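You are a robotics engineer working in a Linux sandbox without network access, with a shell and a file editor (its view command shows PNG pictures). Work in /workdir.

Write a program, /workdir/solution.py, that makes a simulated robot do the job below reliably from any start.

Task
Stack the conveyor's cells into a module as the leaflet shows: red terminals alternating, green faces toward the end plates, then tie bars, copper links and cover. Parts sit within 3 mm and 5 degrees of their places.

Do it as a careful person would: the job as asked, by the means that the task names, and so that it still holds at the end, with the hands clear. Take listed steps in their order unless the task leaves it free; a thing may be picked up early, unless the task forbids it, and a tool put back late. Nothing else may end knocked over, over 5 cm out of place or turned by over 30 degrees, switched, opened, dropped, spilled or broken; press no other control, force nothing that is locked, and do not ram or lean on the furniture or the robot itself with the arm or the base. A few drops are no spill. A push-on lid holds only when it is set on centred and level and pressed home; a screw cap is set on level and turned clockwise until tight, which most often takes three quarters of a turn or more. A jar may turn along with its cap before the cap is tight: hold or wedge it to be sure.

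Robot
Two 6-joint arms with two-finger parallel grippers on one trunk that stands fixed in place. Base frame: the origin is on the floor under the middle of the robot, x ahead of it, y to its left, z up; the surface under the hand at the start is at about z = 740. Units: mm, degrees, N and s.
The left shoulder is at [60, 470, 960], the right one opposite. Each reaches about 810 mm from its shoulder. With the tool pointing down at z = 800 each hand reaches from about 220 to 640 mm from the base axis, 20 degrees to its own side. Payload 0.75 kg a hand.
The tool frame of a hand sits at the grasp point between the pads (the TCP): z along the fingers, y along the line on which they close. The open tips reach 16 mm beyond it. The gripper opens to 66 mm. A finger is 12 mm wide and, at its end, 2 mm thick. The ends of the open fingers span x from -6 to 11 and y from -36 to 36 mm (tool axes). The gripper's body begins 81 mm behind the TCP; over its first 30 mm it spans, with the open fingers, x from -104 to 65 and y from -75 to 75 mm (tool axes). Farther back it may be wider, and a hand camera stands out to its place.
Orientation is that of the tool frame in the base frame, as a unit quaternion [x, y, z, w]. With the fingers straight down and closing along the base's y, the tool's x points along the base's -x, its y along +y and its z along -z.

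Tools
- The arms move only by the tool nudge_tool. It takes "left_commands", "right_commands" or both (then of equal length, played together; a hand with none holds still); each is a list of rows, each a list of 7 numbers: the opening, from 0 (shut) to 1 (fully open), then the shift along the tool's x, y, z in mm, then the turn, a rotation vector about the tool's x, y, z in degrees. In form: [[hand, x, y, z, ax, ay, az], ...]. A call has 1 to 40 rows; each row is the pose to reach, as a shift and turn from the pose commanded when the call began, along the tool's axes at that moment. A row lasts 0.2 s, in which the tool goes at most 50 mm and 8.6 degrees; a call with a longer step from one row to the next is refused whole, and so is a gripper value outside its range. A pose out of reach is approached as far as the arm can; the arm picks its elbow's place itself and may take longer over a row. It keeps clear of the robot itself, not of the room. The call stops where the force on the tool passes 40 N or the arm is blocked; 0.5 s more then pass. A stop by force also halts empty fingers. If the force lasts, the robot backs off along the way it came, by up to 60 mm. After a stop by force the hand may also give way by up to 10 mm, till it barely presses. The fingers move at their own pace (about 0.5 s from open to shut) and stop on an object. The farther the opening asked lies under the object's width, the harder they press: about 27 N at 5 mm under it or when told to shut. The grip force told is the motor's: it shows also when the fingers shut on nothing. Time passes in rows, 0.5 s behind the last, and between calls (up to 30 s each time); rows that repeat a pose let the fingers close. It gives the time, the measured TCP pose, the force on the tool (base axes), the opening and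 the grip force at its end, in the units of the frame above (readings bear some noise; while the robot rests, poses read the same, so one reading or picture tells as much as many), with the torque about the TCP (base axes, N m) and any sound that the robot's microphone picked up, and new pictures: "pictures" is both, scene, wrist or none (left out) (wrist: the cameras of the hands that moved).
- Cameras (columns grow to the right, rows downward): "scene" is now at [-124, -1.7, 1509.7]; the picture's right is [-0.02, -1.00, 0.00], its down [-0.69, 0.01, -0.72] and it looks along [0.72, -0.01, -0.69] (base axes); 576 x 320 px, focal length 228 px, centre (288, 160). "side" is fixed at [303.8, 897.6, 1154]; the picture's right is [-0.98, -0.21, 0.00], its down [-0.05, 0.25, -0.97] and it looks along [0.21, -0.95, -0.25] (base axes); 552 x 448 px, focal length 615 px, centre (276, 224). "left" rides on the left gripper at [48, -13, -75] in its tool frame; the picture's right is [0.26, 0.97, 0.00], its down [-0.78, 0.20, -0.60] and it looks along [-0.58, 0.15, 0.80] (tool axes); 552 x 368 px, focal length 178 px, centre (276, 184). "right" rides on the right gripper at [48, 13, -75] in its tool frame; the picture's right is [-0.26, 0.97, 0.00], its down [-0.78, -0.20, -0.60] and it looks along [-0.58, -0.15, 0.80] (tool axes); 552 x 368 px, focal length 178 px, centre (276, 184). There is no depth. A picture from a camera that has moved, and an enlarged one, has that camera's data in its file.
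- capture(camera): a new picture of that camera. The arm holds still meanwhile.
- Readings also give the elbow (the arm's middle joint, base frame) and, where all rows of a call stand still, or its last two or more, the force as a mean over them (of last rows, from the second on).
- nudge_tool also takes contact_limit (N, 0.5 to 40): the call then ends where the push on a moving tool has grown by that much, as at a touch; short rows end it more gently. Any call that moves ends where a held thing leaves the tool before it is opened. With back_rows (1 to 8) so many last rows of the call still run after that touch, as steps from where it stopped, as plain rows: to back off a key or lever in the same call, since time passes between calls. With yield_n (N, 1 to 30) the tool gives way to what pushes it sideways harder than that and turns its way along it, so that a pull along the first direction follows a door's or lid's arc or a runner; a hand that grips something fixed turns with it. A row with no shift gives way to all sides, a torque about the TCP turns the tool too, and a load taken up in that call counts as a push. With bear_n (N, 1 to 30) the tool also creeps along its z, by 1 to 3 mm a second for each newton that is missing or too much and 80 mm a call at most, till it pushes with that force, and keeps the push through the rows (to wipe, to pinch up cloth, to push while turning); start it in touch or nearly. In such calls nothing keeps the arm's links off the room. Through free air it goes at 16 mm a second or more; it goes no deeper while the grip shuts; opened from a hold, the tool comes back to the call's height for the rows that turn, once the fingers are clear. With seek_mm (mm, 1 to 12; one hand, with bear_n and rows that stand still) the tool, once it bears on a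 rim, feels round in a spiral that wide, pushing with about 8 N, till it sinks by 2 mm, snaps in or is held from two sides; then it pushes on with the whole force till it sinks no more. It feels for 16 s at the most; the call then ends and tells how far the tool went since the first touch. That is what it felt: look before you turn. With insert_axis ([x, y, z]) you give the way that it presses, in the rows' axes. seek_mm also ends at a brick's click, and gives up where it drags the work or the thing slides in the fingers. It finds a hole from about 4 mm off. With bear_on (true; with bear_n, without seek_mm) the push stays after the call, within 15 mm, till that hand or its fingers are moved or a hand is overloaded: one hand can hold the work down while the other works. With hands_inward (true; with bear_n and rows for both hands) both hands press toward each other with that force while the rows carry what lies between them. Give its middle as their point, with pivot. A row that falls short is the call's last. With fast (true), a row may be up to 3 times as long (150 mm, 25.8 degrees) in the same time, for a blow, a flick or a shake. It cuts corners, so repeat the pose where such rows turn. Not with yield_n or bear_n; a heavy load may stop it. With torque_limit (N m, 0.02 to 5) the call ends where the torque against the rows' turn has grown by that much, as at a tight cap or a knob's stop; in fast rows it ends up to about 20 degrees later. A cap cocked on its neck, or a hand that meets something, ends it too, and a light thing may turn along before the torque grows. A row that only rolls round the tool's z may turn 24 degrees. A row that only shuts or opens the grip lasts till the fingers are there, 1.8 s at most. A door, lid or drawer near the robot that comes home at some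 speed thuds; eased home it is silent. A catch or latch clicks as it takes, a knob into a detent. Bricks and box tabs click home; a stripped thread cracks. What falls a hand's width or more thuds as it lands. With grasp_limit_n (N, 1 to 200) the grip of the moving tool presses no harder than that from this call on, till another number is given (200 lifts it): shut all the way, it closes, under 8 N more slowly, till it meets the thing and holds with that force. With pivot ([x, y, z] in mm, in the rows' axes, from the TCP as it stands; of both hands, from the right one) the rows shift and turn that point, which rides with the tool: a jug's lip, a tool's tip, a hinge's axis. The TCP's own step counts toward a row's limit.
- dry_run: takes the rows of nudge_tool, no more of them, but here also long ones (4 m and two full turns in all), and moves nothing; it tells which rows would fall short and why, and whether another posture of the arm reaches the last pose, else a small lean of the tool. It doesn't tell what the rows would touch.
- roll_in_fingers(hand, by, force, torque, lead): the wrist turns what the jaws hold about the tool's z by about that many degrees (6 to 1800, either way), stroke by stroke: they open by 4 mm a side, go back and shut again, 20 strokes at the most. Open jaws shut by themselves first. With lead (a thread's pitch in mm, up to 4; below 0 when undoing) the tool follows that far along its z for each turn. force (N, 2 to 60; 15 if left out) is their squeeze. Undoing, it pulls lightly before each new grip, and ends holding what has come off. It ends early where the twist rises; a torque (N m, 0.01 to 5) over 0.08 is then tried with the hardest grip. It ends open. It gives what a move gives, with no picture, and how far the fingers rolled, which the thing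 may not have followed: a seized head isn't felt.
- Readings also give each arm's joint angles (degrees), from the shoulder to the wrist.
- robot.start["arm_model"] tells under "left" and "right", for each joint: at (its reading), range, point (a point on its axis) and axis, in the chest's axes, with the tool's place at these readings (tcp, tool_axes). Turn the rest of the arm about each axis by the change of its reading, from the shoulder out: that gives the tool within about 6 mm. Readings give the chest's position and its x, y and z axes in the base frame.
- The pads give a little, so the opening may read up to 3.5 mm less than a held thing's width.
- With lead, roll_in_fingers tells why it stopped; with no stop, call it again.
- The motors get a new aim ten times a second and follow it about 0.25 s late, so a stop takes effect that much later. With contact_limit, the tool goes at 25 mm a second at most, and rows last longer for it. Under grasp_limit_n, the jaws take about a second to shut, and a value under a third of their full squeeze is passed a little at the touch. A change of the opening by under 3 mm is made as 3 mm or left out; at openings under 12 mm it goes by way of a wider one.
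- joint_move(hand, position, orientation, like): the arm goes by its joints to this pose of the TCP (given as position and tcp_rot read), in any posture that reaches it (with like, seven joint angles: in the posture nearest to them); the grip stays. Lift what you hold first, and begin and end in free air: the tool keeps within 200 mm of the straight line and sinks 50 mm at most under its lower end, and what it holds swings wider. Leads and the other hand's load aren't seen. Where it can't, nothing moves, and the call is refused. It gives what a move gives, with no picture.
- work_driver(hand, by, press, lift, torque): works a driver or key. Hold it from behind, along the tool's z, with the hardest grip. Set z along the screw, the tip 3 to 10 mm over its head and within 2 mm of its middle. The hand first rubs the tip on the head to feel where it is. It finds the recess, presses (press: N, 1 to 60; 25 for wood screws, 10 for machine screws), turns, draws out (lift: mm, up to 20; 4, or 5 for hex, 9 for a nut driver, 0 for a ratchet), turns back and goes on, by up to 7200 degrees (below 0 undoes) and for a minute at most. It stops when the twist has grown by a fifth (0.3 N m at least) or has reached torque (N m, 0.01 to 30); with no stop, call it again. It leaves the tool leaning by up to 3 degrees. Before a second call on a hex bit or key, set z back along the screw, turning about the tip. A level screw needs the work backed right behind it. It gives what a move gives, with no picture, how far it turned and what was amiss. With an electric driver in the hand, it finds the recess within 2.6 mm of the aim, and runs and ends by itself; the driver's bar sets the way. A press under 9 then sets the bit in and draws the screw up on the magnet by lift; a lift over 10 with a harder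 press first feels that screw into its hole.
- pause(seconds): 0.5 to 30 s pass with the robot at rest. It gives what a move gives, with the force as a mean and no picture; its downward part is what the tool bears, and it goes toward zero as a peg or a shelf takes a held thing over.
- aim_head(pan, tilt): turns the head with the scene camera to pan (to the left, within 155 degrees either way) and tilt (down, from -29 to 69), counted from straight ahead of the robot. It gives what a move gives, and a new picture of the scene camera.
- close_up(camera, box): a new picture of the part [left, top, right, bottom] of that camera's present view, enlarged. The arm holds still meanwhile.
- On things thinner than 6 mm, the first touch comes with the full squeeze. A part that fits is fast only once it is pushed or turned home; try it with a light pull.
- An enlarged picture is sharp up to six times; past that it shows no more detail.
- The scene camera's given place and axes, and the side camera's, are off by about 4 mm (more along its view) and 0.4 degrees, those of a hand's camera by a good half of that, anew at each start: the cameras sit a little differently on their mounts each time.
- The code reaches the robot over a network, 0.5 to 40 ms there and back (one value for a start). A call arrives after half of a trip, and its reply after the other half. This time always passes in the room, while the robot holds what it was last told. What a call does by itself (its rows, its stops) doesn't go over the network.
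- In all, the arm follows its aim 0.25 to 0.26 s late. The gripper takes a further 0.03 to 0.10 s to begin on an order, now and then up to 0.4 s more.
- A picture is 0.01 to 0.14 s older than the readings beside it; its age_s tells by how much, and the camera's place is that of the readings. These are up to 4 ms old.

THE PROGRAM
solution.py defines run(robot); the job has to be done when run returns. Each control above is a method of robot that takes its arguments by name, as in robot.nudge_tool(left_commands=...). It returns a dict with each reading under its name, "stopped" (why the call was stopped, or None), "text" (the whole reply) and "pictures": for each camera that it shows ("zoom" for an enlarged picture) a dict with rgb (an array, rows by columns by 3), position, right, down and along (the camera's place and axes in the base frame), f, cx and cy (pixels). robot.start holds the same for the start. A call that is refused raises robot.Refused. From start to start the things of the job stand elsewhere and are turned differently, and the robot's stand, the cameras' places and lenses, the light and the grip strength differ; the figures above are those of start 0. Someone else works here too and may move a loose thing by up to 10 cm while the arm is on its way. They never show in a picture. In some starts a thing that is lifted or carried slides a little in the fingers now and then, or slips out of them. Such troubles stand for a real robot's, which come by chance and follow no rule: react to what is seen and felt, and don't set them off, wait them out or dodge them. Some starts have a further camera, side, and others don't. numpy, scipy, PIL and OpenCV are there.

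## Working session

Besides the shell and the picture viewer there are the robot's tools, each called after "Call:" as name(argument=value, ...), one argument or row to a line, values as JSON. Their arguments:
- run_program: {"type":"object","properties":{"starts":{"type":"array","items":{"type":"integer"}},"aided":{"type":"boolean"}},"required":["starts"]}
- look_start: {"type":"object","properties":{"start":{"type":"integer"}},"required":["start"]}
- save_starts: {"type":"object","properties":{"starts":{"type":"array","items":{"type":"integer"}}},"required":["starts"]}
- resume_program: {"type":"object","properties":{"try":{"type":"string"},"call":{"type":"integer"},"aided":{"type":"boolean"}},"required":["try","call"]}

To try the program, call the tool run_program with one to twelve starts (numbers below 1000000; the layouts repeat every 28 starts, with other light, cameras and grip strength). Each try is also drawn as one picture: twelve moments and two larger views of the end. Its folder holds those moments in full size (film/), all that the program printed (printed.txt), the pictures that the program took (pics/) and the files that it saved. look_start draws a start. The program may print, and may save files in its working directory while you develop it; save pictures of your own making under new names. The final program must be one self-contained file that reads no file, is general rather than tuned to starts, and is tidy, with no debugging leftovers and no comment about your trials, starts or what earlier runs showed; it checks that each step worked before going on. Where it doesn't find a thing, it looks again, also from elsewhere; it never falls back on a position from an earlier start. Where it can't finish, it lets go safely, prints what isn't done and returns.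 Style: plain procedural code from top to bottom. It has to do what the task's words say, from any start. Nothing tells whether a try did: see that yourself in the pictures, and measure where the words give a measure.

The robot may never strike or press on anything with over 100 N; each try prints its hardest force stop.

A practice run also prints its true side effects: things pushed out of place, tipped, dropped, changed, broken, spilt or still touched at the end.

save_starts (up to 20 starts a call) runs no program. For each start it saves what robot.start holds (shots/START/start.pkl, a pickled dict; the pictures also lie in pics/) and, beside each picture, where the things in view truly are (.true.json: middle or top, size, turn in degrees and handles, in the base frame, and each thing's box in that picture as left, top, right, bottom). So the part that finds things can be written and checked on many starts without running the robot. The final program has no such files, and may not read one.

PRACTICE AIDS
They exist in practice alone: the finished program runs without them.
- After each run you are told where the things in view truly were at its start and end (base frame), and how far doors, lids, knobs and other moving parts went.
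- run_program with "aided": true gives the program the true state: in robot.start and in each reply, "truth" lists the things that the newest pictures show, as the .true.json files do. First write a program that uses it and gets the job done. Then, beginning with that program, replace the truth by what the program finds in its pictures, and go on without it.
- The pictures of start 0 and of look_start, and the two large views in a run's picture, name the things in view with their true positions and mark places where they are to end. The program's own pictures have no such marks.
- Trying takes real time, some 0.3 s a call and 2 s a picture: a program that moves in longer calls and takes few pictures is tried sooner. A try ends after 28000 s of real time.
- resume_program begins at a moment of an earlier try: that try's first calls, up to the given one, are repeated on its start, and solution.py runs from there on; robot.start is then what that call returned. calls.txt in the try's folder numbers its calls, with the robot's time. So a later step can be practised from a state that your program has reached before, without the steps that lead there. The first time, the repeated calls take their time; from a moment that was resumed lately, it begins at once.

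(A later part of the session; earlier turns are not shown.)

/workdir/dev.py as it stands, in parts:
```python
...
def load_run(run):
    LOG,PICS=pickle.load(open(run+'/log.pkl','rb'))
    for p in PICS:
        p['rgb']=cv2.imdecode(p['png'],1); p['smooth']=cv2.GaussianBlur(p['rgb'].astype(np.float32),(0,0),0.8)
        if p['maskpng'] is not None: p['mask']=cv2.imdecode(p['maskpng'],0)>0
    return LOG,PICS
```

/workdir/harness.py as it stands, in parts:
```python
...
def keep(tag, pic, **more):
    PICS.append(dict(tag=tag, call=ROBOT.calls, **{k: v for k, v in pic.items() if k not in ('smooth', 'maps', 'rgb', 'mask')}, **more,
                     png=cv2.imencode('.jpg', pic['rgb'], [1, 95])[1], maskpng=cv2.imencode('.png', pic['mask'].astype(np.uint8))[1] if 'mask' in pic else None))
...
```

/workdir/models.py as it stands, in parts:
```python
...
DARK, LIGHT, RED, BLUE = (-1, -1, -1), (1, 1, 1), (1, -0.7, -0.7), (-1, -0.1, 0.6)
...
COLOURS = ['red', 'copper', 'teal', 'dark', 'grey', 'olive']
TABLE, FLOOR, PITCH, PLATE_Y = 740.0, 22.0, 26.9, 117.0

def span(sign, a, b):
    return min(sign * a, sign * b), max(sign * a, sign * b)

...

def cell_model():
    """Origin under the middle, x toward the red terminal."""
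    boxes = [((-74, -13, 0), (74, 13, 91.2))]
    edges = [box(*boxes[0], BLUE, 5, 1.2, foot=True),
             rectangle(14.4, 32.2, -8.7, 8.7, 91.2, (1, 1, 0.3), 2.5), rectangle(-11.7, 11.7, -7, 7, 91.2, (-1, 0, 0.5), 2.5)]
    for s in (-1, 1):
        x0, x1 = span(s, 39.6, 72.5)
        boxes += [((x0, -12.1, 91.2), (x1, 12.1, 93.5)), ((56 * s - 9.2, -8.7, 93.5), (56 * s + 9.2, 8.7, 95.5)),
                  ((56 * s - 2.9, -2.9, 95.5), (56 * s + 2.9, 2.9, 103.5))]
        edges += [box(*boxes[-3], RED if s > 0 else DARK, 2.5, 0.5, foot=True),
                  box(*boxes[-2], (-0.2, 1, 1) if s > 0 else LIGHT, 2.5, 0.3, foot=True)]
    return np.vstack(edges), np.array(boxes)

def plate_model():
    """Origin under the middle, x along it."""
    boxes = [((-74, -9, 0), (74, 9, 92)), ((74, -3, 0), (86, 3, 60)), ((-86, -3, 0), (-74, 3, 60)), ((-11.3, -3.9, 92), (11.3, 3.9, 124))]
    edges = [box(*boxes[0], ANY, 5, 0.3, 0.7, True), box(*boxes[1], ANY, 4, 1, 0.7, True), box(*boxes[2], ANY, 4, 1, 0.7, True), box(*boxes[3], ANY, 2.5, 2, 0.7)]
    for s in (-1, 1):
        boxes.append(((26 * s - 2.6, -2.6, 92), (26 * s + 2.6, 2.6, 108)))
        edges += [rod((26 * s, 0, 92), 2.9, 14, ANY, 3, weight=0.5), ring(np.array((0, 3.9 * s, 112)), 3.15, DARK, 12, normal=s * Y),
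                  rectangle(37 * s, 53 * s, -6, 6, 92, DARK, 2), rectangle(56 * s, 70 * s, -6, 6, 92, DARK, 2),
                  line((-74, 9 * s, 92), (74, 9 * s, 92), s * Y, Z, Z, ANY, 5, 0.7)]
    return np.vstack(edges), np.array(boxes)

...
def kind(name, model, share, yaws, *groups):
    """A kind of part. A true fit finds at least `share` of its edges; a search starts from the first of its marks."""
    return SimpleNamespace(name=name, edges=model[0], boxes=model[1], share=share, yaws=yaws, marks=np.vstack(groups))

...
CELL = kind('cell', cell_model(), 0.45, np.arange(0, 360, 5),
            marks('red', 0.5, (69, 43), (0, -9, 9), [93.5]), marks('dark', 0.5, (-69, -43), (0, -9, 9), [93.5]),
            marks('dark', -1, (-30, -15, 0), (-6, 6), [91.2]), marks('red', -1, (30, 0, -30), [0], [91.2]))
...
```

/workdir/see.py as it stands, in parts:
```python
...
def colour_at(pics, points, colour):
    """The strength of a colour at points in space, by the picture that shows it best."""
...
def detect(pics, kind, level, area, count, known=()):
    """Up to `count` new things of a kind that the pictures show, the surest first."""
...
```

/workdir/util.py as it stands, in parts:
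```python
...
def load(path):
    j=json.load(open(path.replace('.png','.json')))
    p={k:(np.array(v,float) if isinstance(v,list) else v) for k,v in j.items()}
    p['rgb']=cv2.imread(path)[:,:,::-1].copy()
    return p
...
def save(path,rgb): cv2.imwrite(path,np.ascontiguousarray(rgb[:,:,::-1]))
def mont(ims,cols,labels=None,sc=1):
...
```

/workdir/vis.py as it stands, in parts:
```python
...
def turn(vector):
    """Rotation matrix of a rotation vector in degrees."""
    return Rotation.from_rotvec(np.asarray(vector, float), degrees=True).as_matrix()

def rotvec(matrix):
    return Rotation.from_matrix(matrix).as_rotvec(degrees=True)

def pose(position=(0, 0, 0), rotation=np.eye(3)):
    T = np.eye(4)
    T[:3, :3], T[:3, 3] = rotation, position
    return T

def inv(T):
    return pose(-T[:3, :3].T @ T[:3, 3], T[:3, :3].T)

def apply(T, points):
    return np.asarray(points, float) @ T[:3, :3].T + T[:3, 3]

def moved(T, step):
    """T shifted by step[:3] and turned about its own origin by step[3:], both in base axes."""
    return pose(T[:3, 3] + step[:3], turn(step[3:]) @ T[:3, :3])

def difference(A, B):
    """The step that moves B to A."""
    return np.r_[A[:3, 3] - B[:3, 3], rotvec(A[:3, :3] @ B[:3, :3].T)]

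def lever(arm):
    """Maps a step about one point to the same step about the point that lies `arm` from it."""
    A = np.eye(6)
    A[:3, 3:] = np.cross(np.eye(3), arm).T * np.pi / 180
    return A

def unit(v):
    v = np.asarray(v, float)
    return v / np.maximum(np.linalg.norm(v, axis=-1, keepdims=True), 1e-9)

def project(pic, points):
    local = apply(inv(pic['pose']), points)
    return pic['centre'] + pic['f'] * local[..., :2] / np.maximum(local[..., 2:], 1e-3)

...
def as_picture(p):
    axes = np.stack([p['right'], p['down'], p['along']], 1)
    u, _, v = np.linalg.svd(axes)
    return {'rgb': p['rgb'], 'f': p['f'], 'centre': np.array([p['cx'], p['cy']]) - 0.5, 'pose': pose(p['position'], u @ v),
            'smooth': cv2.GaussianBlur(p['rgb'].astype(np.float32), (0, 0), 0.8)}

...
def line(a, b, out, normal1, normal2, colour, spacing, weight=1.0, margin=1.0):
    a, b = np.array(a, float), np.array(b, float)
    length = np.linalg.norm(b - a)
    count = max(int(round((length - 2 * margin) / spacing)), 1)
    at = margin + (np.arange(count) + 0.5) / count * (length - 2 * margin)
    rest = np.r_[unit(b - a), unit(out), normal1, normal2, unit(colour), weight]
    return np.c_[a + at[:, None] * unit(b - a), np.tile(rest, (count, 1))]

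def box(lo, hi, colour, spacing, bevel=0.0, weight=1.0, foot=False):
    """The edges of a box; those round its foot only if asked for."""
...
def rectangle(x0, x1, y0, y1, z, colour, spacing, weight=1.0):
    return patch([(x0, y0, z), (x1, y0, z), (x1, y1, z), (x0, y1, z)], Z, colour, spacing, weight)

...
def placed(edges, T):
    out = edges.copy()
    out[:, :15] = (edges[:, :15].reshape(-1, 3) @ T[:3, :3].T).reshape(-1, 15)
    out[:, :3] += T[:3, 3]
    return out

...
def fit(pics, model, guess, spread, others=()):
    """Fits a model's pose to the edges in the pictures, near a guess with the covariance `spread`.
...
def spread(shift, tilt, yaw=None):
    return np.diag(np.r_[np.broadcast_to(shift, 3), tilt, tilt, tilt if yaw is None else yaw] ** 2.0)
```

View /workdir/tmp/m.png

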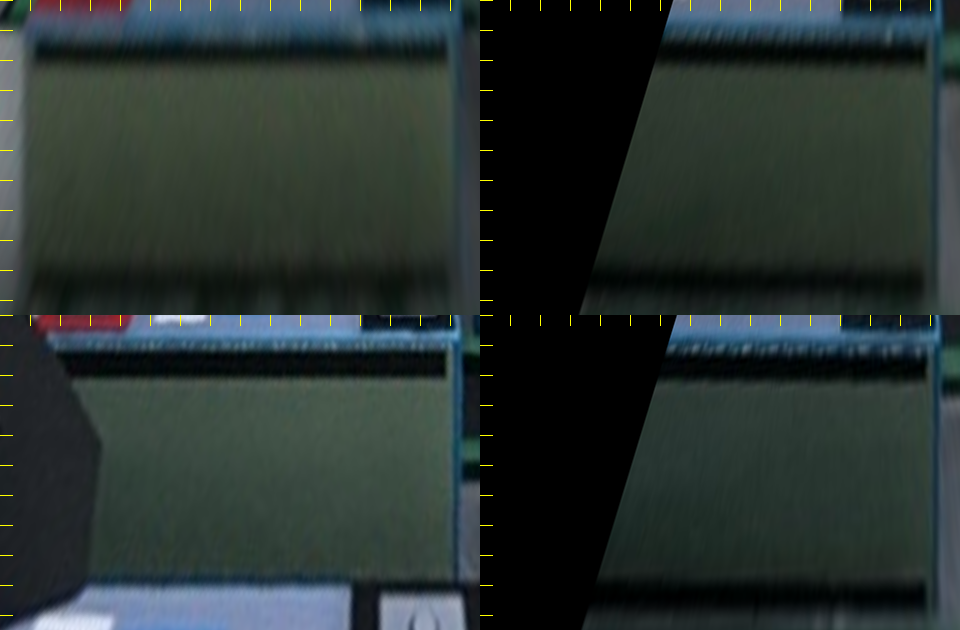

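```bash
cd /workdir
python3 - <<'EOF'
s=open('vis.py').read()
s=s.replace('''    T = np.eye(4)
    T[:3, :3], T[:3, 3] = rotation, position
    return T
''','''    T = np.zeros(np.broadcast_shapes(np.shape(position)[:-1], np.shape(rotation)[:-2]) + (4, 4))
    T[..., :3, :3], T[..., :3, 3], T[..., 3, 3] = rotation, position, 1
    return T

def lifted(T, rise):
    return pose(np.multiply.outer(rise, Z)) @ T
''')
open('vis.py','w').write(s)
s=open('models.py').read()
a=s.index('def cell_model'); b=s.index('def plate_model')
s=s[:a]+'''def cell_model():
    """Origin under the middle, x toward the red terminal; a green face is on the side of +y."""
    boxes = [((-73.8, -13.25, 0), (73.8, 13.25, 91.2))]
    edges = [box(*boxes[0], BLUE, 5, 0.8, 0.7, foot=True),
             rectangle(14.3, 32.2, -8.7, 8.7, 91.2, (1, 1, 0.3), 2.5), rectangle(-11.8, 11.8, -7, 7, 91.2, (-1, 0, 0.5), 2.5)]
    for s in (-1, 1):
        x0, x1 = span(s, 39.8, 72.1)
        boxes += [((x0, -12, 91.2), (x1, 12, 94)), ((56 * s - 9.4, -8.85, 94), (56 * s + 9.4, 8.85, 95.5)),
                  ((56 * s - 2.9, -2.9, 95.5), (56 * s + 2.9, 2.9, 103.5))]
        edges += [box(*boxes[-3], RED if s > 0 else DARK, 2.5, 0.5, foot=True),
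                  box(*boxes[-2], (-0.2, 1, 1) if s > 0 else LIGHT, 2.5, 0.3, foot=True),
                  line((-39, 12.45 * s, 91.2), (39, 12.45 * s, 91.2), s * Y, Z, Z, (1, 0.4, 0.3), 2.5)]
    return np.vstack(edges), np.array(boxes)

'''+s[b:]
s=s.replace("26.9, 117.0","26.87, 117.1")
open('models.py','w').write(s)
EOF
cat > arm.py <<'EOF'
from vis import *
SIDE = {'left': -1, 'right': 1}
LINKS = np.array([(0, 0, 0), (60, 0, 300), (0, 0, 300), (0, 0, 0), (0, 0, 0), (0, 0, 200)], float)
DOWN = turn(180 * Y)

def shoulder(hand):
    return np.array([60, -470 * SIDE[hand], 960.0])

def chain(hand, q):
    """Tool poses at the joint angles q."""
    T = pose(shoulder(hand))
    for axis, angle, link in zip((SIDE[hand] * Z, Y, Y, SIDE[hand] * Z, Y, SIDE[hand] * Z), np.transpose(q), LINKS):
        T = T @ pose(rotation=turn(np.multiply.outer(angle, axis))) @ pose(link)
    return T

def joints(hand, T):
    """Joint angles for tool poses, with the elbow up."""
    x, y, z = (T[..., :3, 3] - 200 * T[..., :3, 2] - shoulder(hand)).T
    upper, slant = np.hypot(60, 300), np.arctan2(60, 300)
    bend = np.arccos(np.clip((x * x + y * y + z * z - upper ** 2 - 300 ** 2) / (600 * upper), -1, 1))
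    swing = np.arctan2(y, x)
    lift = np.arctan2(np.hypot(x, y), z) - np.arctan2(300 * np.sin(bend), upper + 300 * np.cos(bend))
    N = turn(np.multiply.outer(-np.degrees(lift + bend), Y)) @ turn(np.multiply.outer(-np.degrees(swing), Z)) @ T[..., :3, :3]
    wrist = np.arctan2(N[..., 1, 2], N[..., 0, 2]), np.arccos(np.clip(N[..., 2, 2], -1, 1)), np.arctan2(N[..., 2, 1], -N[..., 2, 0])
    return np.degrees([swing, lift - slant, bend + slant, *wrist]).T * [SIDE[hand], 1, 1, SIDE[hand], 1, SIDE[hand]]

def finger(side, gap):
    """Corners of a finger's cross-sections in the tool frame, from the tip up."""
    return np.array([[(u * width, side * (gap / 2 + y), 16 - up) for u in (-1, 1) for y in (inner, outer)]
                     for up, width, inner, outer in ((0, 6.4, 0, 2.4), (30, 17, 2, 16.5), (52, 25, 4, 24.5), (68, 30, 5, 27), (78, 21, 6, 27))])

def finger_points(gap):
    """Points on both fingers, densest at the tips."""
    points = []
    for side in (-1, 1):
        corners = finger(side, gap).reshape(5, 12)
        for up in (0, 3, 6, 10, 14, 19, 24, 30, 37, 44, 52, 60, 68, 78):
            a, b, c, d = np.reshape([np.interp(up, (0, 30, 52, 68, 78), column) for column in corners.T], (4, 3))
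            points += [np.linspace(a, c, 4 + up // 15), np.linspace(b, d, 4 + up // 15), [(a + b) / 2, (c + d) / 2]]
    return np.vstack(points)

def shell(boxes, spacing):
    """Points on the faces of boxes."""
    points = []
    for lo, hi in np.array(boxes, float):
        grid = np.array(list(product(*(np.linspace(a, b, int((b - a) / spacing) + 2) for a, b in zip(lo, hi)))))
        points.append(grid[((grid == lo) | (grid == hi)).any(1)])
    return np.vstack(points)

HAND_BOXES = np.array([((-22, -75, -100), (22, 75, -72)), ((22, -30, -95), (65, 30, -70)), ((-120, -24, -135), (-45, 24, -89)),
                       ((-45, -35, -170), (35, 35, -100)), ((-45, -45, -245), (45, 45, -170))], float)
HAND_POINTS = shell(HAND_BOXES, 20)
EOF
cat > move.py <<'EOF'
from arm import *
from see import *
PLAY = np.array([0.17, 0.8, 0.5, 0.2, 0.27, 0.2])
JITTER = np.array([0.1, 0.13, 0.2, 0.13, 0.2, 0.13])
GIVE = np.array([0, 0.0095, 0.01, 0.02, 0.02, 0])
SUBSETS = np.array(list(product((0, 1), repeat=6)))[1:]
MOUNT = {'left': pose((47.7, -12.6, -74.7), turn((-31.14, -23.95, 72.45))), 'right': pose((47.7, 12.6, -74.8), turn((-25.68, -33.35, 100.83)))}
ERRORS = np.r_[1, 0.7, 0.7, 2.5, 2, 2.5, 2.5, 2.5, 2.5, 0.25, 0.25, 0.25, 6, 6, 5]

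def new_arm(name, picture):
    """`error` holds the offsets of the six joints, of the camera's mount and of the shoulder;
    `offset` is what the last picture of the module added to them."""
    return SimpleNamespace(name=name, error=np.zeros(15), spread=np.diag(ERRORS ** 2), offset=pose(), opening=1.0, aim=None,
                           held=None, grip=None, parked=False, bias=np.array([0, -1.2, -0.25, 0, -0.15, 0]),
                           lens={'f': picture['f'], 'centre': picture['centre']})

def note(job, reply):
    for arm in job.arms:
        arm.q = joints(arm.name, pose(reply[arm.name + '_position'], Rotation.from_quat(reply[arm.name + '_tcp_rot']).as_matrix()))
        arm.gap = reply[arm.name + '_finger_gap']
        if arm.held:
            arm.held.pose = tool(arm) @ arm.grip
    job.reply = reply

def tool(arm, q=None, error=None):
    """Where the tool truly is."""
    q, error = arm.q if q is None else q, arm.error if error is None else error
    return arm.offset @ pose(error[12:]) @ chain(arm.name, q + error[:6])

def camera(arm, q=None, error=None):
    error = arm.error if error is None else error
    return tool(arm, q, error) @ moved(MOUNT[arm.name], error[6:12])

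def reading_for(arm, T):
    return joints(arm.name, pose(-arm.error[12:]) @ inv(arm.offset) @ T) - arm.error[:6]

def slopes(arm):
    """The tool's step for a degree of each joint."""
    T, *others = tool(arm, arm.q + np.vstack([np.zeros(6), 0.01 * np.eye(6)]))
    return np.array([difference(other, T) / 0.01 for other in others]).T

def strain(arm, T):
    """Below 0 where the arm reaches a tool pose with room to spare; else by about how many degrees it fails."""
    q = reading_for(arm, T).T
    return np.max([34 - q[2], q[2] - 148, *(np.abs(q[[0, 3, 5]]) - 167), q[1] - 65, 14 - q[4], q[4] - 120], 0)

def centres(arm, path):
    """The commands under which the joints rest at the readings of a path, midway in their friction."""
    weight = arm.held.kind.weight if arm.held else 0
    rise = [chain(arm.name, path + e)[..., 2, 3] - chain(arm.name, path)[..., 2, 3] for e in np.eye(6)]
    return path + arm.bias + weight * GIVE * np.transpose(rise)

def jump(job, arm, q):
    """Goes to the readings q by the joints; this also fixes the pose that the arm is told."""
    T = chain(arm.name, centres(arm, q))
    note(job, job.robot.joint_move(hand=arm.name, position=T[:3, 3].tolist(), orientation=Rotation.from_matrix(T[:3, :3]).as_quat().tolist(),
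                                   like=np.insert(q, 2, 0).tolist()))
    arm.aim = T

def send(job, arm, commands):
    """Plays joint commands as rows, adding rows where a step is too long. Tells whether they ran to their end."""
    aims = [arm.aim]
    for T in chain(arm.name, np.array(commands)):
        step = difference(T, aims[-1])
        parts = int(max(np.linalg.norm(step[:3]) / 49, np.linalg.norm(step[3:]) / 8.4)) + 1
        aims += [moved(aims[-1], step * (k + 1) / parts) for k in range(parts)]
    for first in range(1, len(aims), 40):
        steps = [inv(arm.aim) @ T for T in aims[first:first + 40]]
        rows = [np.r_[arm.opening, step[:3, 3], rotvec(step[:3, :3])].tolist() for step in steps]
        note(job, job.robot.nudge_tool(**{arm.name + '_commands': rows}))
        arm.aim = arm.aim @ steps[-1]
        if job.reply['stopped']:
            print('STOP', job.reply['stopped'], job.reply['text'].splitlines()[-1], tool(arm)[:3, 3], arm.gap)  #dbg
            arm.aim = chain(arm.name, arm.q)
            return False
    return True

def within_reach(arm, T):
    """The pose, leaned about what the hand holds as far as it takes to reach it."""
    pivot = apply(T @ arm.grip, arm.held.kind.boxes[0].mean(0)) if arm.held else T[:3, 3]
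    axis = unit(np.cross(pivot - shoulder(arm.name), Z))
    poses = pose(pivot, turn(np.outer(np.arange(0, 45, 0.5), axis))) @ pose(-pivot) @ T
    return poses[np.maximum(strain(arm, poses), 2).argmin()]

def straight(arm, A, B):
    """Readings along the straight way between two poses."""
    step = difference(B, A)
    return reading_for(arm, np.array([within_reach(arm, moved(A, s * step)) for s in np.linspace(0, 1, int(np.linalg.norm(step[:3]) / 15) + 2)]))

def paced(arm, path, speed):
    """Readings along a path, one for each row, slow at both ends."""
    T = chain(arm.name, path)
    turns = np.linalg.norm(rotvec(T[1:, :3, :3] @ T[:-1, :3, :3].transpose(0, 2, 1)), axis=1)
    rows = np.r_[0, np.cumsum(np.maximum(np.linalg.norm(np.diff(T[:, :3, 3], axis=0), axis=1) / (0.2 * speed), turns / 7.5))]
    count = int(rows[-1] + min(rows[-1], 2) + 0.98)
    pace = np.minimum(np.minimum(np.arange(count), np.arange(count)[::-1]) + 1, 3)
    return np.transpose([np.interp(np.cumsum(pace) / max(pace.sum(), 1) * rows[-1], rows, column) for column in path.T])

def follow(job, arm, legs, speed, learn=True):
    """Moves along paths of readings, leading each joint by its sag and friction, and lets the joints come to rest."""
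    path, before = np.vstack([paced(arm, leg, speed) for leg in legs] + [legs[-1][-1]]), arm.q
    commands, way, anchor, rest = [], np.zeros(6), arm.q, centres(arm, path)
    for q, centre in zip(path, rest):
        going = np.abs(q - anchor) > 0.12
        way, anchor = np.where(going, np.sign(q - anchor), way), np.where(going, q, anchor)
        commands.append(centre + way * PLAY)
    arm.parked = False
    done = send(job, arm, commands + [commands[-1], rest[-1]])
    LOG.append(('glide', arm.name, before, path[-1], commands[-1], way, arm.q, arm.held and arm.held.kind.name, arm.bias.copy(), job.reply[arm.name + '_force'], learn and done))  #dbg
    if done and learn:
        arm.bias += 0.4 * np.clip(path[-1] - arm.q, -1, 1) * (np.abs(path[-1] - before) > 0.6)
    return done

def glide(job, arm, *goals, speed=80, learn=True):
    return follow(job, arm, [straight(arm, A, B) for A, B in zip((tool(arm), *goals), goals)], speed, learn)

def hunt(job, arm, T, point, tolerance, tries=10):
    """Brings the tool to T in small steps of few joints, till the miss at `point` is within tolerance along each axis.
    A miss in height is counted along the way on which the shoulder alone would lower the point."""
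    stuck, A = np.zeros(6), lever(point - T[:3, 3])
    drop = A @ slopes(arm)[:, 1]
    A[:2] -= np.outer(drop[:2] / drop[2], A[2])
    A /= np.array(tolerance)[:, None]
    for attempt in range(tries + 1):
        miss, J = A @ difference(T, tool(arm)), A @ slopes(arm)
        if miss @ miss < 1.5 + 0.2 * attempt or attempt == tries:
            print('  hunt', attempt, miss * tolerance)  #dbg
            return True
        steps = np.linalg.pinv(J * SUBSETS[:, None]) @ miss * SUBSETS
        step = steps[(((steps @ J.T - miss) ** 2).sum(1) + SUBSETS @ ((J * JITTER) ** 2).sum(0) + 0.1 * (steps ** 2).sum(1)).argmin()]
        before, rest = arm.q, centres(arm, arm.q + step)
        command = rest + np.sign(step) * (PLAY + stuck * JITTER)
        if not send(job, arm, [command, command, rest]):
            return False
        LOG.append(('hunt', arm.name, before, before + step, command, np.sign(step), arm.q, arm.held and arm.held.kind.name, arm.bias.copy(), job.reply[arm.name + '_force'], True))  #dbg
        stuck = np.where(step != 0, (stuck + 0.5) * (np.abs(arm.q - before) < 0.3 * np.abs(step)), stuck)
        arm.bias += 0.25 * np.clip(before + step - arm.q, -0.6, 0.6)

def set_gap(job, arm, gap):
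    arm.opening = gap / 66
    note(job, job.robot.nudge_tool(**{arm.name + '_commands': [[arm.opening, 0, 0, 0, 0, 0, 0]]}))

def close_up(job, name, view, points, margin):
    """An enlarged picture of the part of a camera's view that holds the points."""
    uv = project(view, points)
    lo, hi = np.maximum(uv.min(0) - margin, 0), np.minimum(uv.max(0) + margin, 2 * view['centre'])
    if (hi - lo < 20).any():
        lo, hi = np.zeros(2), 2 * view['centre']
    return as_picture(job.robot.close_up(camera=name, box=np.r_[lo, hi].round().tolist())['pictures']['zoom'])

def wrist_picture(job, arm, points, margin=20):
    """A picture of the points by the hand's camera, with the fingers masked."""
    eye = camera(arm)
    pic = close_up(job, arm.name, {**arm.lens, 'pose': eye}, points, margin)
    slope = np.array([difference(camera(arm, error=arm.error + 0.1 * e), eye) / 0.1 for e in np.eye(15)]).T
    pic.update(pose=eye, doubt=slope @ arm.spread @ slope.T + spread(1, 0.3))
    mask = np.zeros(pic['rgb'].shape[:2], np.uint8)
    for side in (-1, 1):
        uv = project(pic, apply(tool(arm), finger(side, arm.gap))).clip(-9000, 9000).astype(np.int32)
        for lower, upper in zip(uv, uv[1:]):
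            cv2.fillConvexPoly(mask, cv2.convexHull(np.vstack([lower, upper])), 1)
    pic['mask'] = cv2.distanceTransform(1 - mask, cv2.DIST_L2, 3) < 0.025 * pic['f']
    keep(arm.name, pic, q=arm.q, gap=arm.gap, tool=tool(arm), error=arm.error, held=arm.held and (arm.held.kind.name, arm.grip), things=[(t.kind.name, t.pose) for t in job.things])  #dbg
    return pic

def scene_pictures(job, middles, width):
    """Enlarged pictures by the scene camera, each about `width` mm wide at one of the points."""
    pics, (right, down) = [], job.scene['pose'][:3, :2].T
    for middle in middles:
        pic = close_up(job, 'scene', job.scene, middle + width * np.outer((-1, 1), 0.5 * right + 0.2 * down), 0)
        pic.update(pose=job.scene['pose'], doubt=job.scene['doubt'])
        keep('scene', pic, things=[(t.kind.name, t.pose) for t in job.things])  #dbg
        pics.append(pic)
    return pics

def group(things, origin):
    """Several things as one model about `origin`."""
    edges = np.vstack([placed(thing.kind.edges, inv(origin) @ thing.pose) for thing in things])
    return SimpleNamespace(edges=edges, boxes=np.vstack([np.sort(apply(inv(origin) @ thing.pose, thing.kind.boxes), 1) for thing in things]))

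def best_fit(pics, model, guess, cov, others=(), rounds=5):
    """Fits from several starts until two agree on the best pose."""
    results, draws = [], np.random.default_rng(1).normal(size=(rounds, 6)) @ np.linalg.cholesky(cov).T
    for k in range(rounds):
        results.append(fit(pics, model, moved(guess, 0.8 * draws[k] * (k > 0)), cov, others))
        results.sort(key=lambda result: -result[1])
        if k and results[1][1] > max(0.5, results[0][1] - 0.02):
            break
    return results[0]

def upright(T, level):
    return pose(np.r_[T[:2, 3], level], turn(np.degrees(np.arctan2(T[1, 0], T[0, 0])) * Z))

def outline(thing):
    return apply(thing.pose, thing.kind.edges[::5, :3])
EOF
cat > tmp/t1.py <<'EOF'
import sys; sys.path.insert(0,'.')
from dev import *
from move import *
import json,time
# cell detection from scene with the new model; free-table ortho
ims=[]
for run in ['016_start12','016_start13','016_start26','017_start0','017_start3']:
    if run[:3]=='016':
        log,pics,things,err=pickle.load(open('runs/%s/log.pkl'%run,'rb')); P=[p[2] for p in pics[1:4]]
        for p in P: p['smooth']=cv2.GaussianBlur(p['rgb'].astype(np.float32),(0,0),0.8); p.pop('maps',None)
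        base=things[0][1]
    else:
        LOG,PP=load_run('runs/'+run); P=PP[1:4]; base=PP[5]['things'][0][1]
    m=base[:2,3]
    cells=detect(P,CELL,790,(m-(260,700),m+(380,700)),8)
    print(run,[(tuple(c.pose[:3,3].round().astype(int).tolist()),round(rotvec(c.pose[:3,:3])[2]),round(float(c.share),2)) for c in cells][-4:])
    print('  olive',[round(float(colour_at(P,apply(c.pose,list(product((-50,-25,0,25,50),[13.3],(55,65,74)))),5).mean()),2) for c in cells])
    G=np.stack(np.meshgrid(np.arange(900,150,-3.),np.arange(600,-950,-3.),[740.],indexing='ij'),-1)[:,:,0]
    im=np.zeros(G.shape,np.uint8)
    for p in P:
        uv=project(p,G).astype(np.float32); ok=((uv>0)&(uv<np.array(p['rgb'].shape[1::-1])-1)).all(-1)
        im[ok]=cv2.remap(p['rgb'],uv[...,0],uv[...,1],cv2.INTER_LINEAR)[ok]
    ims.append(im)
save('tmp/m.png',mont(ims,2,sc=1.2))
EOF
python3 tmp/t1.py
```

```text
016_start12 [((381, 18, 789), 90, 0.69), ((596, 184, 790), 90, 0.72), ((381, 183, 788), 90, 0.78), ((524, 184, 789), 90, 0.65)]
  olive [0.0, 0.0, 0.0, 0.0, 1.0, 0.0, 0.0, 1.0]
016_start13 [((544, 270, 790), 91, 0.74), ((399, 434, 789), 90, 0.73), ((472, 270, 790), 91, 0.68), ((471, 435, 789), 90, 0.65)]
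  olive [0.0, 0.0, 1.0, 0.0, 0.0, 0.0, 0.0, 1.0]
016_start26 [((592, 228, 790), 90, 0.71), ((378, 62, 789), 90, 0.65), ((449, 227, 789), 90, 0.7), ((521, 228, 789), 90, 0.62)]
  olive [0.0, 0.0, 0.0, 0.0, 0.0, 1.0, 0.0, 1.0]
017_start0 [((481, 117, 790), 90, 0.7), ((338, 281, 789), 90, 0.82), ((480, 282, 790), 90, 0.66), ((337, 116, 790), 90, 0.69)]
  olive [0.0, 0.0, 0.0, 0.0, 0.0, 0.0, 1.0, 1.0]
017_start3 [((547, 67, 789), 90, 0.73), ((403, 231, 789), 90, 0.71), ((474, 232, 789), 90, 0.67), ((332, 66, 789), 90, 0.65)]
  olive [0.0, 0.0, 0.0, 0.0, 0.0, 0.0, 1.0, 1.0]
```

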